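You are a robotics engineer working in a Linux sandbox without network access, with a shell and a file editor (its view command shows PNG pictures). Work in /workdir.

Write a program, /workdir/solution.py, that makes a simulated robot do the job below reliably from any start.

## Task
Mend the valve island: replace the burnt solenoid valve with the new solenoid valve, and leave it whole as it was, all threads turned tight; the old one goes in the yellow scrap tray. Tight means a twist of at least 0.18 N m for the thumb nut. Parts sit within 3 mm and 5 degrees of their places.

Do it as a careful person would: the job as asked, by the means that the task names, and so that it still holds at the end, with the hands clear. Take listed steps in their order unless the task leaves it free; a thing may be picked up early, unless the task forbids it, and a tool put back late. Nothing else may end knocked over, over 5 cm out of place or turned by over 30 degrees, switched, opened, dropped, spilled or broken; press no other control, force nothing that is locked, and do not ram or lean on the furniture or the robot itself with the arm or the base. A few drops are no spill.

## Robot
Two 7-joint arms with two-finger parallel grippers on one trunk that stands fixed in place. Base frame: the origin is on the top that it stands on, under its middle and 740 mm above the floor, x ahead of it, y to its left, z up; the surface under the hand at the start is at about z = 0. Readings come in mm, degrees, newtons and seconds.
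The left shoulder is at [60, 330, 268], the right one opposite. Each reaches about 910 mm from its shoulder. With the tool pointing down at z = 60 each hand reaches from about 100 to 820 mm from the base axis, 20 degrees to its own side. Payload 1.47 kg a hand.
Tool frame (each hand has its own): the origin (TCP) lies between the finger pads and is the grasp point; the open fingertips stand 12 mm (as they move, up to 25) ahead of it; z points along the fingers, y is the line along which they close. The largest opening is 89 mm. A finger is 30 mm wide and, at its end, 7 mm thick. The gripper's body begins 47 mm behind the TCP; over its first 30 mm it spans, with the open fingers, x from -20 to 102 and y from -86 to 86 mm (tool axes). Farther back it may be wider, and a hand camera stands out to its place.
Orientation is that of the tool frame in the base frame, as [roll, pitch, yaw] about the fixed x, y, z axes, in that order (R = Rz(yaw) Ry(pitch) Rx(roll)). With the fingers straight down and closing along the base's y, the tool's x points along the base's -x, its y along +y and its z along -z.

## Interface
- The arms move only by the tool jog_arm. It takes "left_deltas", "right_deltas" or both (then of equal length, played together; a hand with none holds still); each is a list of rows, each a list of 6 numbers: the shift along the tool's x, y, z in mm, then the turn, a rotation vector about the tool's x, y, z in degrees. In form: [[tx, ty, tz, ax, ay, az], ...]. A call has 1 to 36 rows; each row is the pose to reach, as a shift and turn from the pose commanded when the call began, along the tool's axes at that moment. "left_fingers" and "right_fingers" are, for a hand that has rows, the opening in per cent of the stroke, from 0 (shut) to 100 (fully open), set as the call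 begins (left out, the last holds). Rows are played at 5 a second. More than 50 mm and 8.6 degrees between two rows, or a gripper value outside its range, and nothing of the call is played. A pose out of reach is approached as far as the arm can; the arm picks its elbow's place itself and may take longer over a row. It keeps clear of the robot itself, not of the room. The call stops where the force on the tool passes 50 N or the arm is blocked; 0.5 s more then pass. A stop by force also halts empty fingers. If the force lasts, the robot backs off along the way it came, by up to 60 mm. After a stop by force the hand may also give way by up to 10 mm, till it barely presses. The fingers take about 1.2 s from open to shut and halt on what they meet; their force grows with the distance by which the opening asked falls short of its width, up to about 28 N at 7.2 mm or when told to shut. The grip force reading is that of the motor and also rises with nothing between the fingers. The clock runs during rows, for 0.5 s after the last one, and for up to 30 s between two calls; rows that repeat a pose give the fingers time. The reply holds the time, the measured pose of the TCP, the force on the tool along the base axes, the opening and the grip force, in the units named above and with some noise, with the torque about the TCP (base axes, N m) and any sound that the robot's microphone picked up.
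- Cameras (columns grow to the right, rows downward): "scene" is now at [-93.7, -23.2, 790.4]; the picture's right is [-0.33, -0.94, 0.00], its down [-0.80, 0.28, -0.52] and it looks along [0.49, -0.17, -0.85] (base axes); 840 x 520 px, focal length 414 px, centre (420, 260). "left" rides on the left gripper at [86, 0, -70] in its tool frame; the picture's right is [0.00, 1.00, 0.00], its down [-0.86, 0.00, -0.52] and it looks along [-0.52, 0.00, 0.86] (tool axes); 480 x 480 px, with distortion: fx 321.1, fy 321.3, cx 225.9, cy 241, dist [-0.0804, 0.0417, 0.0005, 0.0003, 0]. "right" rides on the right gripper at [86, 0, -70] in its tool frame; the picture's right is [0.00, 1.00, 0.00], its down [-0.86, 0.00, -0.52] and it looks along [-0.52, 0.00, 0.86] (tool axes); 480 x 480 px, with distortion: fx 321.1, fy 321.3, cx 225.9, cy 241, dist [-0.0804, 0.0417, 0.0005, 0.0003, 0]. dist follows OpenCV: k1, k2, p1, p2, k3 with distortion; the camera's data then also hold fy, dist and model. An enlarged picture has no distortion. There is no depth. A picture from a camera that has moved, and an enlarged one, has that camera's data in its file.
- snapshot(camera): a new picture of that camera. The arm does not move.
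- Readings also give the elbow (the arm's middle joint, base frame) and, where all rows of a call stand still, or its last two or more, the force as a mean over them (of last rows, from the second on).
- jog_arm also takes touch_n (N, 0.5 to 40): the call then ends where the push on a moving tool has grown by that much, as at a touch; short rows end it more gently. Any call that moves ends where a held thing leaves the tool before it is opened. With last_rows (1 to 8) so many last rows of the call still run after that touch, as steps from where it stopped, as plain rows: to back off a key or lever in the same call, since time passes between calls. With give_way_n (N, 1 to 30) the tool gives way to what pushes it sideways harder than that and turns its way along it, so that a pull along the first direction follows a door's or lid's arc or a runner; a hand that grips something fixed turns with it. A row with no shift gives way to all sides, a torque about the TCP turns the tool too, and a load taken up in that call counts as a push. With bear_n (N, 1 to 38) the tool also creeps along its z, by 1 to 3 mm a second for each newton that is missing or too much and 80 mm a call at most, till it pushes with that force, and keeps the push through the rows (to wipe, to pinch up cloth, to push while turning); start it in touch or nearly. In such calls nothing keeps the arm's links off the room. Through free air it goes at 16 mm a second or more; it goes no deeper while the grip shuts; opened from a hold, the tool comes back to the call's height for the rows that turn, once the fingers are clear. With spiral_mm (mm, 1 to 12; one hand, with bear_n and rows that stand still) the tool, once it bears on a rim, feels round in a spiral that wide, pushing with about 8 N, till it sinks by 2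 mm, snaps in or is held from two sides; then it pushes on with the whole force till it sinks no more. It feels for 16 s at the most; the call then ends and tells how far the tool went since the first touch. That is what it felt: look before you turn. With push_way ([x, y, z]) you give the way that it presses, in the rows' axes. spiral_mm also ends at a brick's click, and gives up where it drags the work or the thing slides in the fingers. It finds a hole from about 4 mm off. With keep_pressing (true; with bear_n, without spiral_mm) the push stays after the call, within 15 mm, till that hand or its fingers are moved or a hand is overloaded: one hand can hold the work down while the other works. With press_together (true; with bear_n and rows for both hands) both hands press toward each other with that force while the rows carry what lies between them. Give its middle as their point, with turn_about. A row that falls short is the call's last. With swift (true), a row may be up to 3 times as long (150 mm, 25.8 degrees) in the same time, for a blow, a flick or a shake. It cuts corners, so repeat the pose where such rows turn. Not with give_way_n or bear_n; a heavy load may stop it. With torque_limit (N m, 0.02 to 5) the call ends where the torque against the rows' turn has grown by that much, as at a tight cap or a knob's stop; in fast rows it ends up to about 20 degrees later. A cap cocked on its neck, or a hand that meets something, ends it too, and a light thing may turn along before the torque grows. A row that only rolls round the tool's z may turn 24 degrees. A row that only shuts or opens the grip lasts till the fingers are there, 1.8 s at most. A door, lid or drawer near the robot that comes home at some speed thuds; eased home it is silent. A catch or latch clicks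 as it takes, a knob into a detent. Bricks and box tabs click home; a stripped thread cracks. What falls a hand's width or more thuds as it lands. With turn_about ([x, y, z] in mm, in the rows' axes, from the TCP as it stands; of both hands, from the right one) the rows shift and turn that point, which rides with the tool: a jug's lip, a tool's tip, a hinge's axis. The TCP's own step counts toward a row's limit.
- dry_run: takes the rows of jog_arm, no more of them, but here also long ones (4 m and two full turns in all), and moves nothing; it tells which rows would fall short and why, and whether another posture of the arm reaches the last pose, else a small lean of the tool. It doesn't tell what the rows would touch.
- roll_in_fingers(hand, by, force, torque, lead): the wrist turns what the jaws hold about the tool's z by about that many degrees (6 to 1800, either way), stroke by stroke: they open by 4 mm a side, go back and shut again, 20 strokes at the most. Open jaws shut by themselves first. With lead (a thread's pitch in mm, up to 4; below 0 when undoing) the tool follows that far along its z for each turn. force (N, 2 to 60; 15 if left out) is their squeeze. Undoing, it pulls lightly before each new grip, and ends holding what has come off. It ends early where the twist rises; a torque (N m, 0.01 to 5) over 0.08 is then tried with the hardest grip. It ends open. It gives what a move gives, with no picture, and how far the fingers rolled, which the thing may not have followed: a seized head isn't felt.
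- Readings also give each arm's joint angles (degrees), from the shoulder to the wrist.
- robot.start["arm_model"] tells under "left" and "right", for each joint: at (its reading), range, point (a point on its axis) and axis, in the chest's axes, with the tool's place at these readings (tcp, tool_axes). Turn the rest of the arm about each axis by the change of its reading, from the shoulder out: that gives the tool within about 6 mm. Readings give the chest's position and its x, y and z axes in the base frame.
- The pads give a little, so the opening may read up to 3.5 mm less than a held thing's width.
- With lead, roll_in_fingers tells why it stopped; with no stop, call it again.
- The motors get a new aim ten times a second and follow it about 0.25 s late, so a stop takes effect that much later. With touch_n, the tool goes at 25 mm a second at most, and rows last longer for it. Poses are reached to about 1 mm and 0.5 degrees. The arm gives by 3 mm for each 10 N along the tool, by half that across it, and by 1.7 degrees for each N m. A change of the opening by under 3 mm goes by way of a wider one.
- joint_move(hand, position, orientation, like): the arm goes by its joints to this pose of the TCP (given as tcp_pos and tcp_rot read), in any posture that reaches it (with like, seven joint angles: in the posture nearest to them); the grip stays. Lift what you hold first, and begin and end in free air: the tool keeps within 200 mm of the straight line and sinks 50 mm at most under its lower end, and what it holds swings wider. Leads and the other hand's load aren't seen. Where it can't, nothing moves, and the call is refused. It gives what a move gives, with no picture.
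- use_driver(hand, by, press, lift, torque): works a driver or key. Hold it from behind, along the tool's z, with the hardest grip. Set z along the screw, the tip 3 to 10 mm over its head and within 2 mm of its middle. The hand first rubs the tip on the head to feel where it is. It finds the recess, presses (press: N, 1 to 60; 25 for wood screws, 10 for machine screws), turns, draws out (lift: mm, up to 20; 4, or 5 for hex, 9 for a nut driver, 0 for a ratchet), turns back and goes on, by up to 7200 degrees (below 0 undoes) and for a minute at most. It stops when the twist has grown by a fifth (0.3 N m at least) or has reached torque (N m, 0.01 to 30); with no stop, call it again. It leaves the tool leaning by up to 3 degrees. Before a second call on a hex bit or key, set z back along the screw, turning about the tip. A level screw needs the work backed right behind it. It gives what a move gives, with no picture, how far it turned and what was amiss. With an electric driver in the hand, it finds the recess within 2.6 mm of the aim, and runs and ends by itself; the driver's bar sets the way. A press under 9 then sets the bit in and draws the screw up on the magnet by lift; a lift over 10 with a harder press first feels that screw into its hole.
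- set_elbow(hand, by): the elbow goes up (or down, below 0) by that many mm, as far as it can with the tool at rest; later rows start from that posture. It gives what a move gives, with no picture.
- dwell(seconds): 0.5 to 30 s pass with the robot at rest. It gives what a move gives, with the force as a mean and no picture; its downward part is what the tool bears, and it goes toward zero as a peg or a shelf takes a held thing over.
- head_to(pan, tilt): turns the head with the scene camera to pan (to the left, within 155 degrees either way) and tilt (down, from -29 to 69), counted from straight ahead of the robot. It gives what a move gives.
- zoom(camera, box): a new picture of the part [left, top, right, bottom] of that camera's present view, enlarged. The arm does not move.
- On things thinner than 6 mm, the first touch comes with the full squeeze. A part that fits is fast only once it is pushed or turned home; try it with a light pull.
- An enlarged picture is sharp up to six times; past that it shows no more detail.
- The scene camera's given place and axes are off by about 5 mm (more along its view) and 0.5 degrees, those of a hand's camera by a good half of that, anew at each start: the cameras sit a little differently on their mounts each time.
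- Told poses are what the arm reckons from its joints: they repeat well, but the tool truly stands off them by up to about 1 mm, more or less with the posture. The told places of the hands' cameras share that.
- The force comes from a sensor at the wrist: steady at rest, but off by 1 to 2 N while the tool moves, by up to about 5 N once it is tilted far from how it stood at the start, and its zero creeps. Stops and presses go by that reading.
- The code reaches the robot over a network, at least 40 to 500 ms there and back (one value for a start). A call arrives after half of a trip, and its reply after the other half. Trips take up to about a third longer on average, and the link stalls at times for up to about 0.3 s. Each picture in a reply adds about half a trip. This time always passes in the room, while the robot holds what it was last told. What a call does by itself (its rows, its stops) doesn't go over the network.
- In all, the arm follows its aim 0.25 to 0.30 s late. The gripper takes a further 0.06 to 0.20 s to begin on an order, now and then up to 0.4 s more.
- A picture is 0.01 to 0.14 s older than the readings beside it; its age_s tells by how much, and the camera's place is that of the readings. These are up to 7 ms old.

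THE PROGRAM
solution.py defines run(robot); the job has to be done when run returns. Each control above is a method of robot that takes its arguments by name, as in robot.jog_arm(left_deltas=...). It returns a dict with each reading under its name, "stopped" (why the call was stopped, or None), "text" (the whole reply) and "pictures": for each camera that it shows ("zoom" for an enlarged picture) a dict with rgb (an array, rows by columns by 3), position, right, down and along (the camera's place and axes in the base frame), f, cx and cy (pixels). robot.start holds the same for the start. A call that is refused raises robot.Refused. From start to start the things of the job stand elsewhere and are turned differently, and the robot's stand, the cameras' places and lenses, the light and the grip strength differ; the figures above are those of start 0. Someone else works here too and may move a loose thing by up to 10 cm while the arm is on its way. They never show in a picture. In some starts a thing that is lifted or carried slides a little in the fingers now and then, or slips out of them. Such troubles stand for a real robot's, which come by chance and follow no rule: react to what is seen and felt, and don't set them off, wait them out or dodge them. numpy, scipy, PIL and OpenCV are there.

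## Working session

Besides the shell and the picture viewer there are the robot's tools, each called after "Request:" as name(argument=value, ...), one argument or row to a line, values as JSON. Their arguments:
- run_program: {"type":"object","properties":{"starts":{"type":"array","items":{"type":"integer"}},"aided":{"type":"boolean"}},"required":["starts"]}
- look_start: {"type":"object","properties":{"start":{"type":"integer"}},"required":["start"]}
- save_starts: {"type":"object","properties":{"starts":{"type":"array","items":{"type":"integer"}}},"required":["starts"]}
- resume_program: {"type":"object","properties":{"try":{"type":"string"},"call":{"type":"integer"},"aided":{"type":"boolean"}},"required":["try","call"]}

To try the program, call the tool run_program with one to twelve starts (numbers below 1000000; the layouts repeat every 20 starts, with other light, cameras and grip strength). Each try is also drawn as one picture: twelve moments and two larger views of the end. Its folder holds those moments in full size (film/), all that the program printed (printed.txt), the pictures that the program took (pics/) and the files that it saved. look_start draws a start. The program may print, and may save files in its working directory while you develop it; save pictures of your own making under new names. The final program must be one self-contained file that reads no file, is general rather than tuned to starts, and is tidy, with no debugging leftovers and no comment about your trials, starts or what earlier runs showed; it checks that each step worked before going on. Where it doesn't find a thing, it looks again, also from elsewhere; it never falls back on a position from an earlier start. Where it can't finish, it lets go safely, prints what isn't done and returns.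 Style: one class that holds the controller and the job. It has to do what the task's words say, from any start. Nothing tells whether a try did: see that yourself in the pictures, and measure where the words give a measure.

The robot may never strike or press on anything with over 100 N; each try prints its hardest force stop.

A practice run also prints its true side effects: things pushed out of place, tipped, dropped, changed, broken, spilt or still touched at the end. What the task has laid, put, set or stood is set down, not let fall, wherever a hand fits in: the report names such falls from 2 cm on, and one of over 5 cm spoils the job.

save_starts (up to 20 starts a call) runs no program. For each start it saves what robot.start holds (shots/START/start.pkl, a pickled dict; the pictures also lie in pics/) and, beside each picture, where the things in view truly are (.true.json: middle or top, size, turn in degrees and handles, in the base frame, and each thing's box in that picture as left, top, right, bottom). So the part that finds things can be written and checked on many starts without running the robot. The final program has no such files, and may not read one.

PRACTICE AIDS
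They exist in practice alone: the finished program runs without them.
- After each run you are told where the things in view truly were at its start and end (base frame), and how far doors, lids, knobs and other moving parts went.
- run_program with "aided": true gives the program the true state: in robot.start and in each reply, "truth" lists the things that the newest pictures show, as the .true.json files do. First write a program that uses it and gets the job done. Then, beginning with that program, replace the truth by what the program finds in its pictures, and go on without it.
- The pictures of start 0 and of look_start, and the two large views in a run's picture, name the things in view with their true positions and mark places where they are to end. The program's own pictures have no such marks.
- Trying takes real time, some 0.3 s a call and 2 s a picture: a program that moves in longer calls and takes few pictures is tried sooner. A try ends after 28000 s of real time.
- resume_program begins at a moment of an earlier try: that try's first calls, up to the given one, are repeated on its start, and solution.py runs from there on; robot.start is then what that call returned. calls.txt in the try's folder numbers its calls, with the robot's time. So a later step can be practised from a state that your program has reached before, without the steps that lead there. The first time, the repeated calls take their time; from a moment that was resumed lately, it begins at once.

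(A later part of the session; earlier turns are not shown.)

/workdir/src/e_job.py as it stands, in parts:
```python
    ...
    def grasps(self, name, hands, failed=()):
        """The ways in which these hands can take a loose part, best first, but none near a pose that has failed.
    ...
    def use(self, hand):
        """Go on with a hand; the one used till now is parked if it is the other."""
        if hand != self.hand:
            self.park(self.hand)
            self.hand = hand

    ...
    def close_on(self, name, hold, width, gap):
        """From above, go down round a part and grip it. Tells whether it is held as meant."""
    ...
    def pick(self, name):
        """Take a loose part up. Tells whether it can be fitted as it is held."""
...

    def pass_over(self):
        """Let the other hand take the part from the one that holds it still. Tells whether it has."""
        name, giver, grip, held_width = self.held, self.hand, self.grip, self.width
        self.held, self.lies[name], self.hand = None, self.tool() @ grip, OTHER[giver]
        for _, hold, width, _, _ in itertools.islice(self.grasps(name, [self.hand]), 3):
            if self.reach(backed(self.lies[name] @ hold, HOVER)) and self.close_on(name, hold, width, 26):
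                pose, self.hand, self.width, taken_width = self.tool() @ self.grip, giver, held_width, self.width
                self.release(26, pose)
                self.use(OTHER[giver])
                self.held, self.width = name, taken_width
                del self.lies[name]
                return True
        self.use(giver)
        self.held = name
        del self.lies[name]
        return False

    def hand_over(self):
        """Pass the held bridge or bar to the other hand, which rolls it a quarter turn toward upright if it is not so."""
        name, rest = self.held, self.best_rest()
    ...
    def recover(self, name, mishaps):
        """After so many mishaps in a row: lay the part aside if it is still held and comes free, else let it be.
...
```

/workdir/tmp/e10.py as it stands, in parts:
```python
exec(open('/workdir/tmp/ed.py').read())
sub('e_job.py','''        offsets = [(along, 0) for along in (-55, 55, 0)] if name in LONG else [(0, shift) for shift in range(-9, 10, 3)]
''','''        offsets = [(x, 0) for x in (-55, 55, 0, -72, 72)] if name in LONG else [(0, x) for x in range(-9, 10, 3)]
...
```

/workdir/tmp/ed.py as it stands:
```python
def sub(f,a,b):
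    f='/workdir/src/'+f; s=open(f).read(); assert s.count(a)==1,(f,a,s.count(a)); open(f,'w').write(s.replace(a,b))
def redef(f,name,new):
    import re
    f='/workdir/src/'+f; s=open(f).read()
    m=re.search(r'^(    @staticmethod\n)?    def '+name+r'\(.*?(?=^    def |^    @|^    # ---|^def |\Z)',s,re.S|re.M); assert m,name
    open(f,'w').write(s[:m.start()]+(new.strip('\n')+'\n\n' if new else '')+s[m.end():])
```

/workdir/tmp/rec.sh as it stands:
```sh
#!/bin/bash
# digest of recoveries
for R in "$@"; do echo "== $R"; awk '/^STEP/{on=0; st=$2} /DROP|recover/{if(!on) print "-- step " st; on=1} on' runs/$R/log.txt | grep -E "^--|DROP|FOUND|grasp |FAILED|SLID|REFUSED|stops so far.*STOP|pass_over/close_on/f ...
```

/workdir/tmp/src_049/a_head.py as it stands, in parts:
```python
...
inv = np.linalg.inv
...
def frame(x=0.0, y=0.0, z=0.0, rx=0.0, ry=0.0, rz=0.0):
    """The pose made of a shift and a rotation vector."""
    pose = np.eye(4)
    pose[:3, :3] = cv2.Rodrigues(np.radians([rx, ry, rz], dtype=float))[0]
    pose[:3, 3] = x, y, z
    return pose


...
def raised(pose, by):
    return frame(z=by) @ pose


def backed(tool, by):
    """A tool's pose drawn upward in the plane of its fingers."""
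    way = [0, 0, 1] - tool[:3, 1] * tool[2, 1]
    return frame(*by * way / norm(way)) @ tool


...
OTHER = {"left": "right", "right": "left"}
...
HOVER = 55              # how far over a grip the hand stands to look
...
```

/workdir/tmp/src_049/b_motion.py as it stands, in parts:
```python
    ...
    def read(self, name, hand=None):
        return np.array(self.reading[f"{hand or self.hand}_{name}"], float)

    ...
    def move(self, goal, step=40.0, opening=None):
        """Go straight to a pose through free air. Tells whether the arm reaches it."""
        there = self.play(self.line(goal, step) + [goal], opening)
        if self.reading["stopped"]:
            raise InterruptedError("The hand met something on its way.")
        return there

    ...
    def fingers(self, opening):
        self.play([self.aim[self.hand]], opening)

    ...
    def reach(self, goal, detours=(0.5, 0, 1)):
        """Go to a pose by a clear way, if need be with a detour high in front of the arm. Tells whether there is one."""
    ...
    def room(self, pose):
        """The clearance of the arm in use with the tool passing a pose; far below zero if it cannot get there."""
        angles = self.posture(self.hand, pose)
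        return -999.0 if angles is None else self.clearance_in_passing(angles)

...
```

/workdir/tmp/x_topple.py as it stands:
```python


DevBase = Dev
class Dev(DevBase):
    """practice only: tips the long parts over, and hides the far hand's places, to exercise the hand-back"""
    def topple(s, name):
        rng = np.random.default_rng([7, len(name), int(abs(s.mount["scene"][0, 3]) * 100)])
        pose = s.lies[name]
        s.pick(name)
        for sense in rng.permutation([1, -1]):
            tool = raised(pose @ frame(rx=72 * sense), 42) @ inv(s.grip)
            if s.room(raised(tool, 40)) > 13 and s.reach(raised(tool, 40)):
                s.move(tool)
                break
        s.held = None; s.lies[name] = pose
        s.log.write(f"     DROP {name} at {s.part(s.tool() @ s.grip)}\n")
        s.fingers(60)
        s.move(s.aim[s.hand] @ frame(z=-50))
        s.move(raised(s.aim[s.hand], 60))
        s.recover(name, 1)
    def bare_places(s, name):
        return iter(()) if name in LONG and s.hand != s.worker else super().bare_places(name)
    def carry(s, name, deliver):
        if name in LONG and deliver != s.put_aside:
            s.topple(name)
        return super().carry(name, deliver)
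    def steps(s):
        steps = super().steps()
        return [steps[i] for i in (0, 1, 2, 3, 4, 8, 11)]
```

```bash
cd /workdir && cat > tmp/e11.py <<'EOF'
exec(open('/workdir/tmp/ed.py').read())
sub('e_job.py','''        """Let the other hand take the part from the one that holds it still. Tells whether it has."""''',
'''        """Let the other hand take the part, toward one end, from the one that holds it still. Tells whether it has."""''')
sub('e_job.py','''        for _, hold, width, _, _ in itertools.islice(self.grasps(name, [self.hand]), 3):
''','''        ends = ((hold, width) for _, hold, width, _, _ in self.grasps(name, [self.hand]) if abs(hold[0, 3]) > 30)
        for hold, width in itertools.islice(ends, 3):
''')
EOF
python3 tmp/e11.py && sed -i 's/rng = np.random.default_rng(\[7,/rng = np.random.default_rng([7,/' tmp/x_topple.py && python3 - <<'EOF'
f='/workdir/tmp/x_topple.py'; s=open(f).read()
s=s.replace('''        for sense in rng.permutation([1, -1]):
            tool = raised(pose @ frame(rx=72 * sense), 42) @ inv(s.grip)
''','''        for up, sense in itertools.product((42, 80, 120), rng.permutation([1, -1])):
            tool = raised(pose @ frame(rx=88 * sense), up) @ inv(s.grip)
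''')
open(f,'w').write(s)
EOF
./build.sh dev tmp/x_topple.py
```

```text
1695 solution.py
```

Request:
run_program(
  starts=[512,500,509,511,507,502],
  aided=true,
)

```text
start 512: the program ran to its end; ended at 320 s after 153 calls; force stops 1, the hardest at 50 N; side effects: none; picture: runs/051_start512/film.png
truly, at the start (base frame, mm): clamp bar middle [317.0, 150.0, 69.0], turned -135.0 degrees; solenoid valve middle [370.0, 187.0, 50.0], turned -135.0 degrees; solenoid valve middle [348.0, 164.0, 50.0], turned -135.0 degrees; solenoid valve middle [325.0, 142.0, 50.0], turned -135.0 degrees; new solenoid valve middle [420.0, 329.0, 25.0], turned -49.0 degrees; solenoid valve middle [280.0, 96.0, 50.0], turned -135.0 degrees; thumb nut middle [396.0, 229.0, 72.0], turned -135.0 degrees; thumb nut middle [238.0, 71.0, 72.0], turned -135.0 degrees; contact bridge middle [337.0, 130.0, 78.0], turned -135.0 degrees; burnt solenoid valve middle [303.0, 119.0, 50.0], turned -135.0 degrees; yellow scrap tray top [120.0, -78.0, 4.0], turned -135.0 degrees; leaflet middle [564.0, 69.0, 133.0], turned -123.0 degrees; valve holder middle [523.0, 325.0, 8.0], turned -135.0 degrees
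truly, at the end (base frame, mm): clamp bar middle [276.0, 433.0, 11.0], turned -135.0 degrees; solenoid valve middle [370.0, 187.0, 50.0], turned -135.0 degrees; solenoid valve middle [348.0, 164.0, 50.0], turned -135.0 degrees; solenoid valve middle [325.0, 142.0, 50.0], turned -135.0 degrees; new solenoid valve middle [420.0, 329.0, 25.0], turned -49.0 degrees; solenoid valve middle [280.0, 96.0, 50.0], turned -135.0 degrees; thumb nut middle [466.0, 269.0, 8.0], turned -159.0 degrees; thumb nut middle [175.0, 23.0, 8.0], turned 25.0 degrees; contact bridge middle [297.0, 313.0, 14.0], turned -135.0 degrees; burnt solenoid valve middle [303.0, 119.0, 50.0], turned -135.0 degrees; yellow scrap tray top [120.0, -78.0, 4.0], turned -135.0 degrees; valve holder middle [523.0, 325.0, 8.0], turned -135.0 degrees
Stopped: The hand met something on its way. Not done: lay the clamp bar on; plug the contact bridge on.

start 500: the program ran to its end; ended at 563 s after 263 calls; force stops 2, the hardest at 50 N; side effects: none; picture: runs/051_start500/film.png
truly, at the start (base frame, mm): clamp bar middle [310.0, -143.0, 69.0], turned -45.0 degrees; solenoid valve middle [273.0, -89.0, 50.0], turned -45.0 degrees; solenoid valve middle [296.0, -112.0, 50.0], turned -45.0 degrees; solenoid valve middle [318.0, -134.0, 50.0], turned -45.0 degrees; new solenoid valve middle [271.0, 51.0, 25.0], turned -10.0 degrees; solenoid valve middle [363.0, -180.0, 50.0], turned -45.0 degrees; thumb nut middle [231.0, -64.0, 72.0], turned -45.0 degrees; thumb nut middle [389.0, -222.0, 72.0], turned -45.0 degrees; contact bridge middle [330.0, -122.0, 78.0], turned -45.0 degrees; burnt solenoid valve middle [341.0, -157.0, 50.0], turned -45.0 degrees; yellow scrap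 tray top [537.0, -340.0, 4.0], turned -45.0 degrees; leaflet middle [485.0, 79.0, 133.0], turned -44.0 degrees; scrap tray middle [537.0, -340.0, 15.0], turned -45.0 degrees; valve holder middle [134.0, 64.0, 8.0], turned -45.0 degrees
truly, at the end (base frame, mm): clamp bar middle [310.0, -142.0, 69.0], turned -45.0 degrees; solenoid valve middle [273.0, -89.0, 50.0], turned -45.0 degrees; solenoid valve middle [296.0, -112.0, 50.0], turned -45.0 degrees; solenoid valve middle [318.0, -134.0, 50.0], turned -45.0 degrees; new solenoid valve middle [271.0, 51.0, 25.0], turned -10.0 degrees; solenoid valve middle [363.0, -180.0, 50.0], turned -45.0 degrees; thumb nut middle [175.0, -9.0, 8.0], turned -87.0 degrees; thumb nut middle [444.0, -277.0, 8.0], turned -160.0 degrees; contact bridge middle [307.0, -287.0, 10.0], turned -45.0 degrees; burnt solenoid valve middle [341.0, -157.0, 50.0], turned -45.0 degrees; yellow scrap tray top [537.0, -340.0, 4.0], turned -45.0 degrees; scrap tray middle [537.0, -340.0, 15.0], turned -45.0 degrees; leaflet middle [485.0, 79.0, 133.0], turned -44.0 degrees
The bar slipped out of the fingers.
Stopped: The hand met something on its way. Not done: plug the contact bridge on.

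start 509: the program ran to its end; ended at 331 s after 152 calls; force stops 1, the hardest at 50 N; side effects: none; picture: runs/051_start509/film.png
truly, at the start (base frame, mm): clamp bar middle [274.0, -108.0, 69.0], turned -45.0 degrees; solenoid valve middle [238.0, -54.0, 50.0], turned -45.0 degrees; solenoid valve middle [260.0, -76.0, 50.0], turned -45.0 degrees; solenoid valve middle [283.0, -99.0, 50.0], turned -45.0 degrees; new solenoid valve middle [35.0, 177.0, 25.0], turned 70.0 degrees; solenoid valve middle [328.0, -144.0, 50.0], turned -45.0 degrees; thumb nut middle [195.0, -28.0, 72.0], turned -45.0 degrees; thumb nut middle [354.0, -187.0, 72.0], turned -45.0 degrees; contact bridge middle [295.0, -87.0, 78.0], turned -45.0 degrees; burnt solenoid valve middle [305.0, -122.0, 50.0], turned -45.0 degrees; yellow scrap tray top [502.0, -304.0, 4.0], turned -45.0 degrees; leaflet middle [468.0, 69.0, 133.0], turned -41.0 degrees; scrap tray middle [502.0, -304.0, 15.0], turned -45.0 degrees
truly, at the end (base frame, mm): clamp bar middle [294.0, -368.0, 11.0], turned -45.0 degrees; solenoid valve middle [238.0, -54.0, 50.0], turned -45.0 degrees; solenoid valve middle [260.0, -76.0, 50.0], turned -45.0 degrees; solenoid valve middle [283.0, -99.0, 50.0], turned -45.0 degrees; new solenoid valve middle [35.0, 177.0, 25.0], turned 70.0 degrees; solenoid valve middle [328.0, -144.0, 50.0], turned -45.0 degrees; thumb nut middle [154.0, 42.0, 8.0], turned -110.0 degrees; thumb nut middle [408.0, -242.0, 8.0], turned 113.0 degrees; contact bridge middle [281.0, -241.0, 14.0], turned -45.0 degrees; burnt solenoid valve middle [305.0, -122.0, 50.0], turned -45.0 degrees; yellow scrap tray top [502.0, -304.0, 4.0], turned -45.0 degrees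; scrap tray middle [502.0, -304.0, 15.0], turned -45.0 degrees
Stopped: The hand met something on its way. Not done: lay the clamp bar on; plug the contact bridge on.

start 511: the program ran to its end; ended at 334 s after 135 calls; force stops 0; side effects: none; picture: runs/051_start511/film.png
truly, at the start (base frame, mm): clamp bar middle [274.0, -108.0, 69.0], turned -45.0 degrees; solenoid valve middle [238.0, -54.0, 50.0], turned -45.0 degrees; solenoid valve middle [260.0, -76.0, 50.0], turned -45.0 degrees; solenoid valve middle [283.0, -99.0, 50.0], turned -45.0 degrees; new solenoid valve middle [212.0, 98.0, 25.0], turned 29.0 degrees; solenoid valve middle [328.0, -144.0, 50.0], turned -45.0 degrees; thumb nut middle [195.0, -28.0, 72.0], turned -45.0 degrees; thumb nut middle [354.0, -187.0, 72.0], turned -45.0 degrees; contact bridge middle [295.0, -87.0, 78.0], turned -45.0 degrees; burnt solenoid valve middle [305.0, -122.0, 50.0], turned -45.0 degrees; yellow scrap tray top [502.0, -304.0, 4.0], turned -45.0 degrees; leaflet middle [492.0, 54.0, 133.0], turned -43.0 degrees; scrap tray middle [502.0, -304.0, 15.0], turned -45.0 degrees; valve holder middle [99.0, 99.0, 8.0], turned -45.0 degrees
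truly, at the end (base frame, mm): clamp bar middle [318.0, -335.0, 7.0], turned -46.0 degrees; solenoid valve middle [238.0, -54.0, 50.0], turned -45.0 degrees; solenoid valve middle [260.0, -76.0, 50.0], turned -45.0 degrees; solenoid valve middle [283.0, -99.0, 50.0], turned -45.0 degrees; new solenoid valve middle [212.0, 98.0, 25.0], turned 29.0 degrees; solenoid valve middle [328.0, -144.0, 50.0], turned -45.0 degrees; thumb nut middle [126.0, -73.0, 8.0], turned -155.0 degrees; thumb nut middle [415.0, -234.0, 8.0], turned 115.0 degrees; contact bridge middle [296.0, -270.0, 14.0], turned -45.0 degrees; burnt solenoid valve middle [305.0, -122.0, 50.0], turned -45.0 degrees; yellow scrap tray top [502.0, -304.0, 4.0], turned -45.0 degrees; scrap tray middle [502.0, -304.0, 15.0], turned -45.0 degrees
Stopped: The bar slipped out of the fingers. Not done: lay the clamp bar on; plug the contact bridge on.

start 507: the program ran to its end; ended at 465 s after 218 calls; force stops 0; side effects: none; picture: runs/051_start507/film.png
truly, at the start (base frame, mm): clamp bar middle [368.0, -220.0, 69.0], turned -90.0 degrees; solenoid valve middle [380.0, -156.0, 50.0], turned -90.0 degrees; solenoid valve middle [380.0, -188.0, 50.0], turned -90.0 degrees; solenoid valve middle [380.0, -220.0, 50.0], turned -90.0 degrees; new solenoid valve middle [277.0, -83.0, 25.0], turned -32.0 degrees; solenoid valve middle [380.0, -284.0, 50.0], turned -90.0 degrees; thumb nut middle [368.0, -108.0, 72.0], turned -90.0 degrees; thumb nut middle [368.0, -332.0, 72.0], turned -90.0 degrees; contact bridge middle [397.0, -220.0, 78.0], turned -90.0 degrees; burnt solenoid valve middle [380.0, -252.0, 50.0], turned -90.0 degrees; yellow scrap tray top [390.0, -520.0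, 4.0], turned -90.0 degrees; leaflet middle [629.0, -117.0, 133.0], turned -98.0 degrees; scrap tray middle [390.0, -520.0, 15.0], turned -90.0 degrees; valve holder middle [390.0, 50.0, 8.0], turned -90.0 degrees
truly, at the end (base frame, mm): clamp bar middle [368.0, -219.0, 69.0], turned -90.0 degrees; solenoid valve middle [380.0, -156.0, 50.0], turned -90.0 degrees; solenoid valve middle [380.0, -188.0, 50.0], turned -90.0 degrees; solenoid valve middle [380.0, -220.0, 50.0], turned -90.0 degrees; new solenoid valve middle [277.0, -83.0, 25.0], turned -32.0 degrees; solenoid valve middle [380.0, -284.0, 50.0], turned -90.0 degrees; thumb nut middle [368.0, -29.0, 8.0], turned -40.0 degrees; thumb nut middle [378.0, -410.0, 8.0], turned 63.0 degrees; contact bridge middle [397.0, -220.0, 79.0], turned -90.0 degrees; burnt solenoid valve middle [380.0, -252.0, 50.0], turned -90.0 degrees; yellow scrap tray top [390.0, -520.0, 4.0], turned -90.0 degrees; leaflet middle [629.0, -117.0, 133.0], turned -98.0 degrees; valve holder middle [390.0, 50.0, 8.0], turned -90.0 degrees; scrap tray middle [390.0, -520.0, 15.0], turned -90.0 degrees

start 502: the program ran to its end; ended at 343 s after 155 calls; force stops 1, the hardest at 50 N; side effects: none; picture: runs/051_start502/film.png
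truly, at the start (base frame, mm): clamp bar middle [274.0, -108.0, 69.0], turned -45.0 degrees; solenoid valve middle [238.0, -54.0, 50.0], turned -45.0 degrees; solenoid valve middle [260.0, -76.0, 50.0], turned -45.0 degrees; solenoid valve middle [283.0, -99.0, 50.0], turned -45.0 degrees; new solenoid valve middle [259.0, 80.0, 25.0], turned -108.0 degrees; solenoid valve middle [328.0, -144.0, 50.0], turned -45.0 degrees; thumb nut middle [195.0, -28.0, 72.0], turned -45.0 degrees; thumb nut middle [354.0, -187.0, 72.0], turned -45.0 degrees; contact bridge middle [295.0, -87.0, 78.0], turned -45.0 degrees; burnt solenoid valve middle [305.0, -122.0, 50.0], turned -45.0 degrees; yellow scrap tray top [502.0, -304.0, 4.0], turned -45.0 degrees; leaflet middle [490.0, 61.0, 133.0], turned -43.0 degrees; scrap tray middle [502.0, -304.0, 15.0], turned -45.0 degrees
truly, at the end (base frame, mm): clamp bar middle [294.0, -383.0, 11.0], turned -45.0 degrees; solenoid valve middle [238.0, -54.0, 50.0], turned -45.0 degrees; solenoid valve middle [260.0, -76.0, 50.0], turned -45.0 degrees; solenoid valve middle [283.0, -99.0, 50.0], turned -45.0 degrees; new solenoid valve middle [259.0, 80.0, 25.0], turned -108.0 degrees; solenoid valve middle [328.0, -144.0, 50.0], turned -45.0 degrees; thumb nut middle [147.0, 35.0, 8.0], turned -110.0 degrees; thumb nut middle [400.0, -250.0, 8.0], turned 115.0 degrees; contact bridge middle [281.0, -242.0, 14.0], turned -45.0 degrees; burnt solenoid valve middle [305.0, -122.0, 50.0], turned -45.0 degrees; yellow scrap tray top [502.0, -304.0, 4.0], turned -45.0 degrees; scrap tray middle [502.0, -304.0, 15.0], turned -45.0 degrees
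Stopped: The hand met something on its way. Not done: lay the clamp bar on; plug the contact bridge on.
```

```bash
cd /workdir && for s in 512 500 509 511 502; do echo "== $s"; grep -B3 FAILED runs/051_start$s/log.txt | sed -E 's/\[ +/[/g; s/  +/ /g' | cut -c1-190; done; W=170 tmp/rec.sh 051_start500 051_start507 | cut -c1-170
```

```text
== 512
#140 t299 topple/reach/swing l [-170.8 -224. 159.9] h-179.7 t87.7 F[-2.8 -1. -2.6] Tz-0.52 op12.0 held[-1. 0. -1.] tilt87 
#141 t300 topple/reach/move l [-170.6 -223.6 82.5] h-180.0 t88.0 F[-2.9 -1.1 -2.8] Tz-0.52 op12.0 held[-1. 0. -0.] tilt88 
#142 t301 topple/move l [-170.8 -224.2 56.6] h-180.0 t88.1 F[-3.2 -0.9 -2.7] Tz-0.55 op12.0 held[-1. 0. 0.] tilt88 stops so far: 1, the hardest at 50 N | STOP3 force 
FAILED InterruptedError('The hand met something on its way.') go:1640 <lambda>:1515 carry:1691 topple:1679 move:278
== 500
#249 topple/reach/swing joint_move REFUSED it found no way there; nothing moved
#250 t544 topple/reach/swing r [106.3 -94.3 149.2] h-3.0 t87.9 F[0.4 -0.2 -0.7] Tz-0.04 op18.0 held[-0. 1. 0.] tilt2 stops so far: 1, the hardest at 50 N
#251 t545 topple/move r [106.9 -92.4 126.7] h-3.1 t86.8 F[2.4 3.3 1.4] Tz-0.22 op18.0 held[1. -1. -0.] tilt3 stops so far: 2, the hardest at 50 N | STOP2 force 
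FAILED InterruptedError('The hand met something on its way.') go:1640 <lambda>:1518 carry:1691 topple:1679 move:278
== 509
#137 t307 topple/reach/swing r [190.2 -185.7 200.2] h0.1 t87.8 F[-0.5 0.1 -2.2] Tz-0.07 op11.9 held[-1. -1. 0.] tilt88 
#138 t308 topple/reach/move r [189.1 -185.1 82.6] h0.2 t88.1 F[-0.4 0.2 -2.3] Tz-0.04 op11.9 held[-1. -0. 0.] tilt88 
#139 t310 topple/move r [189.3 -185.7 56.3] h0.2 t88.3 F[-0.1 -0. -2.2] Tz-0.01 op11.9 held[-0. -0. 0.] tilt88 stops so far: 1, the hardest at 50 N | STOP3 force 
FAILED InterruptedError('The hand met something on its way.') go:1640 <lambda>:1515 carry:1691 topple:1679 move:278
== 511
#132 topple/pick/close_on/note_held/look right [0, 0, 480, 480]
 pose bar 0.67 d[0.5 -0.1 0.1 -0. -0.3 0. ] at [193. -159.8 0.1] x[1. -0.01 0. ] z[-0. 0. 1.] err[1.5 0.3 0.1] truetilt0
#133 t330 topple/pick/move r [192. -159.8 59.7] h-0.5 t0.1 F[-0.2 0.4 -0.1] Tz0.0 op0.4 held[-0. -30. 29.] tilt97 
FAILED InterruptedError('The bar slipped out of the fingers.') go:1640 <lambda>:1515 carry:1691 topple:1675 pick:1162 move:276 play:263 check_held:303
== 502
#140 t318 topple/reach/swing r [209.9 -185.4 200. ] h0.1 t87.9 F[0.4 -0.1 -1.9] Tz0.05 op11.8 held[-1. 0. -0.] tilt88 
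#141 t320 topple/reach/move r [209.2 -184.5 82.6] h0.2 t87.8 F[0.4 -0.2 -2. ] Tz0.05 op11.8 held[0. -0. 0.] tilt88 
#142 t321 topple/move r [209.4 -185.3 56.5] h0.2 t87.8 F[0.1 -0.1 -1.8] Tz0.02 op11.8 held[-1. -0. 0.] tilt88 stops so far: 1, the hardest at 50 N | STOP3 force 
FAILED InterruptedError('The hand met something on its way.') go:1640 <lambda>:1515 carry:1691 topple:1679 move:278
== 051_start500
-- step 8
 DROP bar at [139.8 -146.6 51.6] z[0.01 -1. 0.08]
#145 t285 topple/fingers r {'fingers': 67.33} [139.5 -181.3 53.5] h0.5 t83.8 F[0.4 -2.5 4.8] Tz0.05 op11.3 stops so far: 1, the hardest at 50 N | STOP1 force 
 ident3 bar 0.72 err[0.3 0.5 1. ] truetilt97
 FOUND bar [137.4 -132.8 8. ] z[-0.03 1. 0. ]
 ident3 bridge 0.96 err[-0.1 -0.1 0.1] truetilt0
 FOUND bridge [50.4 -89.9 0. ] z[0. 0. 1.]
 grasp bar right hold[55. -18.3 3. ] z[0. 1. -0.] w6 gap22 fit False
#182 t403 rearrange/hand_over/pass_over/close_on/fingers l {'fingers': 0} [-138.4 88.3 151. ] h45.1 t40.0 F[0.9 -1.8 0.9] Tz-0.04 op16.1 stops so far: 1, the hardest at 5
#192 t421 rearrange/put_aside/hand_over/pass_over/close_on/fingers r {'fingers': 0} [-30.6 59.9 158. ] h-44.8 t15.4 F[0.1 0.6 0. ] Tz-0.06 op16.1 stops so far: 1, the har
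 ident3 bar 0.80 err[-0.1 -0.2 0. ] truetilt0
 FOUND bar [97.7 -73.7 0. ] z[0. 0. 1.]
 ident3 bridge 0.71 err[0.2 0.2 0. ] truetilt90
 FOUND bridge [50.7 -107.3 10. ] z[-0.05 -1. 0. ]
 grasp bar right hold[0. 0. 34.5] z[0. -0. -1.] w12 gap22 fit True
#231 t519 lay_bar/enter/feel r {'touch_n': 4} [-0.1 0. 93.1] h-0.3 t0.3 F[-0.1 0.1 -1.8] Tz0.0 op12.0 held[-1. 0. 1.] tilt0 stops so far: 1, the hardest at 50 N | STOP14 
#232 t520 lay_bar/enter/feel r {'touch_n': 6} [-0.1 0.4 93. ] h-0.3 t0.3 F[-0.3 0.4 -1.9] Tz-0.01 op12.0 held[-0. -0. 0.] tilt0 stops so far: 1, the hardest at 50 N | STO
== 051_start507
-- step 8
 DROP bar at [-89.6 -180.2 119.7] z[0. 1. 0.03]
 ident3 bar 0.80 err[0.4 -0.4 -0. ] truetilt0
 FOUND bar [-83.7 -146.3 -0. ] z[0. 0. 1.]
 grasp bar right hold[0. 0. 34.5] z[0. -0. -1.] w12 gap22 fit True
-- step 11
 DROP bridge at [-220.5 109.9 24.5] z[-0. 0. 1.]
 ident3 bridge 0.96 err[0.8 0.6 0.1] truetilt0
 FOUND bridge [-220.1 109.2 -0. ] z[0. 0. 1.]
 grasp bridge right hold[0. 0. 38.5] z[0. -0. -1.] w20 gap22 fit True
```

```bash
cd /workdir && awk '/^#186 /{p=1} /^#206 /{p=0} p' runs/051_start500/log.txt | sed -E 's/\[ +/[/g; s/  +/ /g; s/stops so far[^|]*//' | cut -c1-210; echo; awk '/^#179 /{p=1} /^#196 /{p=0} p' runs/050_start503/log.txt | sed -E 's/\[ +/[/g; s/  +/ /g; s/stops so far[^|]*//' | cut -c1-200
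```

```text
#186 t408 rearrange/hand_over/pass_over/use/park/travel/reach/swing r [173.1 -132.8 590.3] h39.1 t0.2 F[-0.3 0. -0.5] Tz0.01 op31.9 
#187 t411 rearrange/put_aside/hand_over/reach/swing l [-125.7 154.4 156.4] h-44.9 t0.4 F[1. -0.6 -2.3] Tz0.0 op16.1 held[-1. 0. 0.] tilt1 
#188 rearrange/put_aside/hand_over/regard/look left [0, 0, 480, 480]
 pose bar 0.86 d[0.2 1.1 0.2 0. -0.1 0. ] at [-82.4 112.7 135.8] x[0.71 -0.71 -0.01] z[0.01 -0.01 1. ] err[5.1 -3.4 6.8] truetilt0
 pose bar 0.86 d[0.2 1.1 0.2 0. -0.1 0. ] at [-82.4 112.7 135.8] x[0.71 -0.71 -0.01] z[0.01 -0.01 1. ] err[5.1 -3.4 6.8] truetilt0
 regard bar still
#189 t414 rearrange/put_aside/hand_over/pass_over/reach/swing r [-31.3 59.8 213.3] h-44.8 t15.5 F[0.1 -0.3 -0.4] Tz0.0 op31.9 
#190 t416 rearrange/put_aside/hand_over/pass_over/close_on/move r {'fingers': 47.33} [-30.9 59.7 213.2] h-44.8 t15.4 F[-0.1 0.4 -0.6] Tz0.02 op42.0 
#191 t419 rearrange/put_aside/hand_over/pass_over/close_on/feel r {'touch_n': 6} [-30.6 59.9 157.8] h-44.8 t15.4 F[-0.1 0.2 -0.1] Tz0.0 op42.0 
#192 t421 rearrange/put_aside/hand_over/pass_over/close_on/fingers r {'fingers': 0} [-30.6 59.9 158. ] h-44.8 t15.4 F[0.1 0.6 0. ] Tz-0.06 op16.1 
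#193 rearrange/put_aside/hand_over/pass_over/close_on/note_held/look right [76, 166, 367, 457]
 pose bar 0.79 d[0.1 -0.1 -0.4 0. -0.3 -0. ] at [-86.8 115.5 128.9] x[0.71 -0.7 -0. ] z[0. 0. 1.] err[0.5 -0.5 -0.1] truetilt0
#194 t422 rearrange/put_aside/hand_over/pass_over/release/fingers l {'fingers': 47.33} [-125.8 154.5 156.8] h-44.9 t0.2 F[-0.2 -0.2 -0.2] Tz0.01 op41.5 
#195 t424 rearrange/put_aside/hand_over/pass_over/release/move l [-134.6 158.8 194.4] h-43.8 t5.8 F[0.9 6.1 -26. ] Tz0.54 op41.5 
#196 t426 rearrange/put_aside/hand_over/pass_over/use/park/travel/reach/swing l [-231.4 171.7 589.9] h2.7 t0.2 F[-0.5 -0.8 -0.3] Tz0.02 op41.5 
#197 t428 rearrange/put_aside/set_down/reach/swing r [188.8 -91.3 138.1] h-10.3 t15.4 F[-0.5 0.2 -0.7] Tz0.01 op0.0 held[16. -0. 109.] tilt0 | stopped (right hand): the held thing left the tool; the commanded p
#198 t430 recover/fingers r {'fingers': 26.22} [186.6 -88.9 138.1] h-10.2 t15.3 F[-0.1 0.3 -0.3] Tz0.0 op22.8 
#199 t432 recover/feel r {'touch_n': 15} [186.9 -88.6 168. ] h-10.2 t15.3 F[-0.2 0.2 -0.4] Tz0.01 op22.8 
#200 t434 recover/fingers r {'fingers': 99.56} [186.9 -88.6 167.8] h-10.2 t15.3 F[-0.4 0.4 -0.4] Tz0.0 op88.3 
#201 t435 recover/search/viewpoints/reach/swing r [88.9 -110.2 227. ] h56.7 t10.1 F[-0.2 0.5 -0.3] Tz-0.02 op88.3 
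#202 recover/search/recognise/look right [0, 0, 480, 480]
 flat bar 0.91 d[-5.3 2.4 0. 0. 0. -3. ] at [98.4 -73.6 0. ] x[-0.98 0.21 0. ] z[0. 0. 1.] err[0.6 -0. 0. ] truetilt0
 flat bar 0.91 d[-0.1 0.5 0. 0. 0. -0. ] at [98.4 -73.6 0. ] x[0.98 -0.21 0. ] z[0. 0. 1.] err[0.5 -0. 0. ] truetilt0
#203 recover/search/recognise/look right [49, 0, 382, 333]
 ident1 bar 0.92 d[-0.3 0.2 0. 0. 0. 0.2] at [98.6 -73.8 0. ] x[-0.98 0.21 0. ] z[0. 0. 1.] err[0.8 -0.3 0. ] truetilt0
#204 t441 recover/search/examine/reach/swing r [117. -42. 206.5] h58.6 t10.1 F[-0.4 0. -0.2] Tz0.02 op88.3 
#205 recover/search/examine/look right [72, 0, 399, 326]

#179 rearrange/put_aside/hand_over/regard/look left [10, 55, 435, 480]
 pose bar 0.61 d[-0.8 0.8 -0.3 0. 0.3 0. ] at [-88.2 68.2 129.8] x[0.71 -0.7 0.03] z[-0.02 0.02 1. ] err[-1. 2.5 -0.2] truetilt0
 pose bar 0.76 d[7.3 0.8 -3.9 0. 2.2 0. ] at [-82.4 62.5 126.4] x[0.71 -0.71 -0. ] z[0. -0. 1.] err[5.1 -3.5 -3.6] truetilt0
 regard bar SLID [-8.53 -0. 1.63 0. 2.19 -0. ]
#180 t383 rearrange/put_aside/hand_over/pass_over/reach/swing r [-41.9 20.4 205. ] h-44.8 t2.2 F[0.3 0.1 0.2] Tz0.02 op32.0 
#181 t385 rearrange/put_aside/hand_over/pass_over/close_on/move r {'fingers': 47.33} [-41.6 20.4 205.1] h-44.8 t2.3 F[0.2 -0.1 0.1] Tz0.01 op41.9 
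#182 t388 rearrange/put_aside/hand_over/pass_over/close_on/feel r {'touch_n': 6} [-41.8 21. 150.2] h-44.8 t2.3 F[0.6 -0.1 0.1] Tz0.0 op41.9 
#183 t390 rearrange/put_aside/hand_over/pass_over/close_on/fingers r {'fingers': 0} [-41.8 20.9 150.2] h-44.8 t2.3 F[0.4 0. 0.1] Tz0.0 op16.0 
#184 rearrange/put_aside/hand_over/pass_over/close_on/note_held/look right [13, 52, 441, 480]
 pose bar 0.49 d[1.4 -0.3 1.7 -0. -0.1 -0. ] at [-80.6 59.2 127.5] x[0.71 -0.7 -0.04] z[0.03 -0.03 1. ] err[7.2 -7.1 -2.5] truetilt0
#185 t391 rearrange/put_aside/hand_over/pass_over/release/fingers l {'fingers': 47.33} [-125.6 104.2 156.8] h135.2 t0.2 F[-0.1 -0. 0. ] Tz0.0 op41.6 
#186 t393 rearrange/put_aside/hand_over/pass_over/release/move l [-125.4 103.8 211.6] h135.2 t0.2 F[-0.1 -0. -0.1] Tz0.01 op41.6 
#187 t396 rearrange/put_aside/hand_over/pass_over/use/park/travel/reach/swing l [-234.4 146.5 590.5] h7.9 t0.0 F[-0.3 0.4 0.1] Tz0.0 op41.6 
#188 t398 rearrange/put_aside/set_down/reach/swing r [-174.9 110.5 66.2] h0.2 t0.5 F[0.5 0.1 -0.1] Tz0.0 op16.0 held[-8. 0. -4.] tilt3 
#189 rearrange/put_aside/set_down/regard/look right [13, 52, 441, 480]
 pose bar 0.52 d[-0. -0.4 1.3 0. -1.2 -0. ] at [-228.3 109.9 42.2] x[1. 0. 0.03] z[-0.03 0. 1. ] err[9.5 -0.4 -0.8] truetilt3
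 pose bar 0.73 d[-11.4 -0.4 1.1 0. -2.8 -0. ] at [-239.7 109.9 41.9] x[1. 0. 0.06] z[-0.06 0. 1. ] err[-2.1 -0.4 -1.1] truetilt3
#190 t401 recover/feel r {'touch_n': 15} [-174.5 110.7 96. ] h0.1 t0.5 F[0.3 0.1 -0.1] Tz0.0 op16.0 held[3. 0. -3.] tilt3 
#191 t403 recover/put_aside/set_down/reach/swing r [-162.5 110.8 62.1] h0.2 t2.4 F[0.4 0. 0. ] Tz0.02 op16.0 held[3. 0. -3.] tilt0 
#192 recover/put_aside/set_down/regard/look right [39, 103, 415, 480]
 pose bar 0.73 d[-0.1 -0.4 -0.2 -0. 0.2 -0. ] at [-228.5 110.2 40.9] x[1. 0. 0.] z[-0. 0. 1.] err[-2.4 -0.8 -2.1] truetilt0
 pose bar 0.73 d[-0.1 -0.4 -0.2 -0. 0.1 -0. ] at [-228.5 110.2 40.9] x[1. 0. 0.] z[-0. 0. 1.] err[-2.4 -0.8 -2.1] truetilt0
 regard bar still
#193 t405 recover/put_aside/set_down/move r [-162.4 111. 62.6] h0.2 t2.4 F[0.3 0. 0.1] Tz0.01 op16.0 held[4. -0. -3.] tilt0 
#194 t407 recover/put_aside/set_down/feel r {'touch_n': 5} [-162.1 111.3 36.9] h0.2 t2.4 F[0.5 0.1 0.1] Tz0.0 op16.0 held[3. 0. -3.] tilt0 
#195 t409 recover/put_aside/set_down/feel r {'touch_n': 3} [-162.3 111.4 26. ] h0.2 t2.4 F[0.2 -0.4 0.1] Tz0.0 op16.0 held[3. 0. -3.] tilt0 STOP8 force 
```

```bash
cd /workdir && cat > tmp/e12.py <<'EOF'
exec(open('/workdir/tmp/ed.py').read())
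redef('e_job.py','pass_over','''
    def pass_over(self):
        """Let the other hand take the part, toward one end, from the one that holds it still. Tells whether it has."""
        name, width, giver, taker = self.held, self.width, self.hand, OTHER[self.hand]
        self.held, self.lies[name], self.hand = None, self.tool() @ self.grip, taker
        ends = (way[1:3] for way in self.grasps(name, [taker]) if abs(way[1][0, 3]) > 30)
        for hold, across in itertools.islice(ends, 3):
            if self.reach(backed(self.lies[name] @ hold, HOVER)) and self.close_on(name, hold, across, 26):
                self.held, self.lies[name], self.hand = None, self.tool() @ self.grip, giver
                away = (self.tool(giver) - self.tool(taker))[:3, 3] @ self.lies[name][:3, 0] * self.lies[name][:3, 0]
                self.fingers(width + 26)
                self.move(frame(*away / 2) @ backed(self.aim[giver], HOVER))
                giver = taker
                break
        self.use(giver)
        self.held = name
        del self.lies[name]
        return self.hand == taker
''')
f='/workdir/tmp/x_topple.py'; s=open(f).read()
s=s.replace('(42, 80, 120)','(66, 90, 120)').replace('rx=88 * sense','rx=86 * sense').replace('if s.room(raised(tool, 40)) > 13 and','if s.room(tool) > 12 and s.room(raised(tool, 40)) > 13 and')
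s=s.replace('''        s.pick(name)
''','''        try: s.pick(name)
        except InterruptedError: return s.recover(name, 1)
''').replace("s.fingers(60)","s.fingers(s.width + 8)")
open(f,'w').write(s)
EOF
python3 tmp/e12.py; grep -n "def pass_over" -A19 src/e_job.py
```

```text
253:    def pass_over(self):
254-        """Let the other hand take the part, toward one end, from the one that holds it still. Tells whether it has."""
255-        name, width, giver, taker = self.held, self.width, self.hand, OTHER[self.hand]
256-        self.held, self.lies[name], self.hand = None, self.tool() @ self.grip, taker
257-        ends = (way[1:3] for way in self.grasps(name, [taker]) if abs(way[1][0, 3]) > 30)
258-        for hold, across in itertools.islice(ends, 3):
259-            if self.reach(backed(self.lies[name] @ hold, HOVER)) and self.close_on(name, hold, across, 26):
260-                self.held, self.lies[name], self.hand = None, self.tool() @ self.grip, giver
261-                away = (self.tool(giver) - self.tool(taker))[:3, 3] @ self.lies[name][:3, 0] * self.lies[name][:3, 0]
262-                self.fingers(width + 26)
263-                self.move(frame(*away / 2) @ backed(self.aim[giver], HOVER))
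264-                giver = taker
265-                break
266-        self.use(giver)
267-        self.held = name
268-        del self.lies[name]
269-        return self.hand == taker
270-
271-    def hand_over(self):
272-        """Pass the held bridge or bar to the other hand, which rolls it a quarter turn toward upright if it is not so."""
```

```bash
cd /workdir && cat > tmp/e13.py <<'EOF'
exec(open('/workdir/tmp/ed.py').read())
redef('e_job.py','pass_over','''
    def pass_over(self):
        """Let the other hand take the part, toward one end, from the one that holds it still. Tells whether it has."""
        name, width, giver, taker = self.held, self.width, self.hand, OTHER[self.hand]
        holding = giver, width, self.grip, self.seems
        self.held, self.lies[name], self.hand = None, self.tool() @ self.grip, taker
        ends = (way[1:3] for way in self.grasps(name, [taker]) if abs(way[1][0, 3]) > 30)
        try:
            for hold, across in itertools.islice(ends, 3):
                if self.reach(backed(self.lies[name] @ hold, HOVER)) and self.close_on(name, hold, across, 26):
                    holding = taker, self.width, self.grip, self.seems
                    self.held, self.lies[name], self.hand = None, self.tool() @ self.grip, giver
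                    away = -np.copysign(55, hold[0, 3]) * self.lies[name][:3, 0]
                    self.fingers(width + 26)
                    self.move(frame(*away) @ backed(self.aim[giver], HOVER))
                    break
            self.use(holding[0])
        finally:
            self.held, (self.hand, self.width, self.grip, self.seems) = name, holding
            del self.lies[name]
        return self.hand == taker
''')
EOF
python3 tmp/e13.py; ./build.sh dev tmp/x_topple.py
```

```text
1699 solution.py
```

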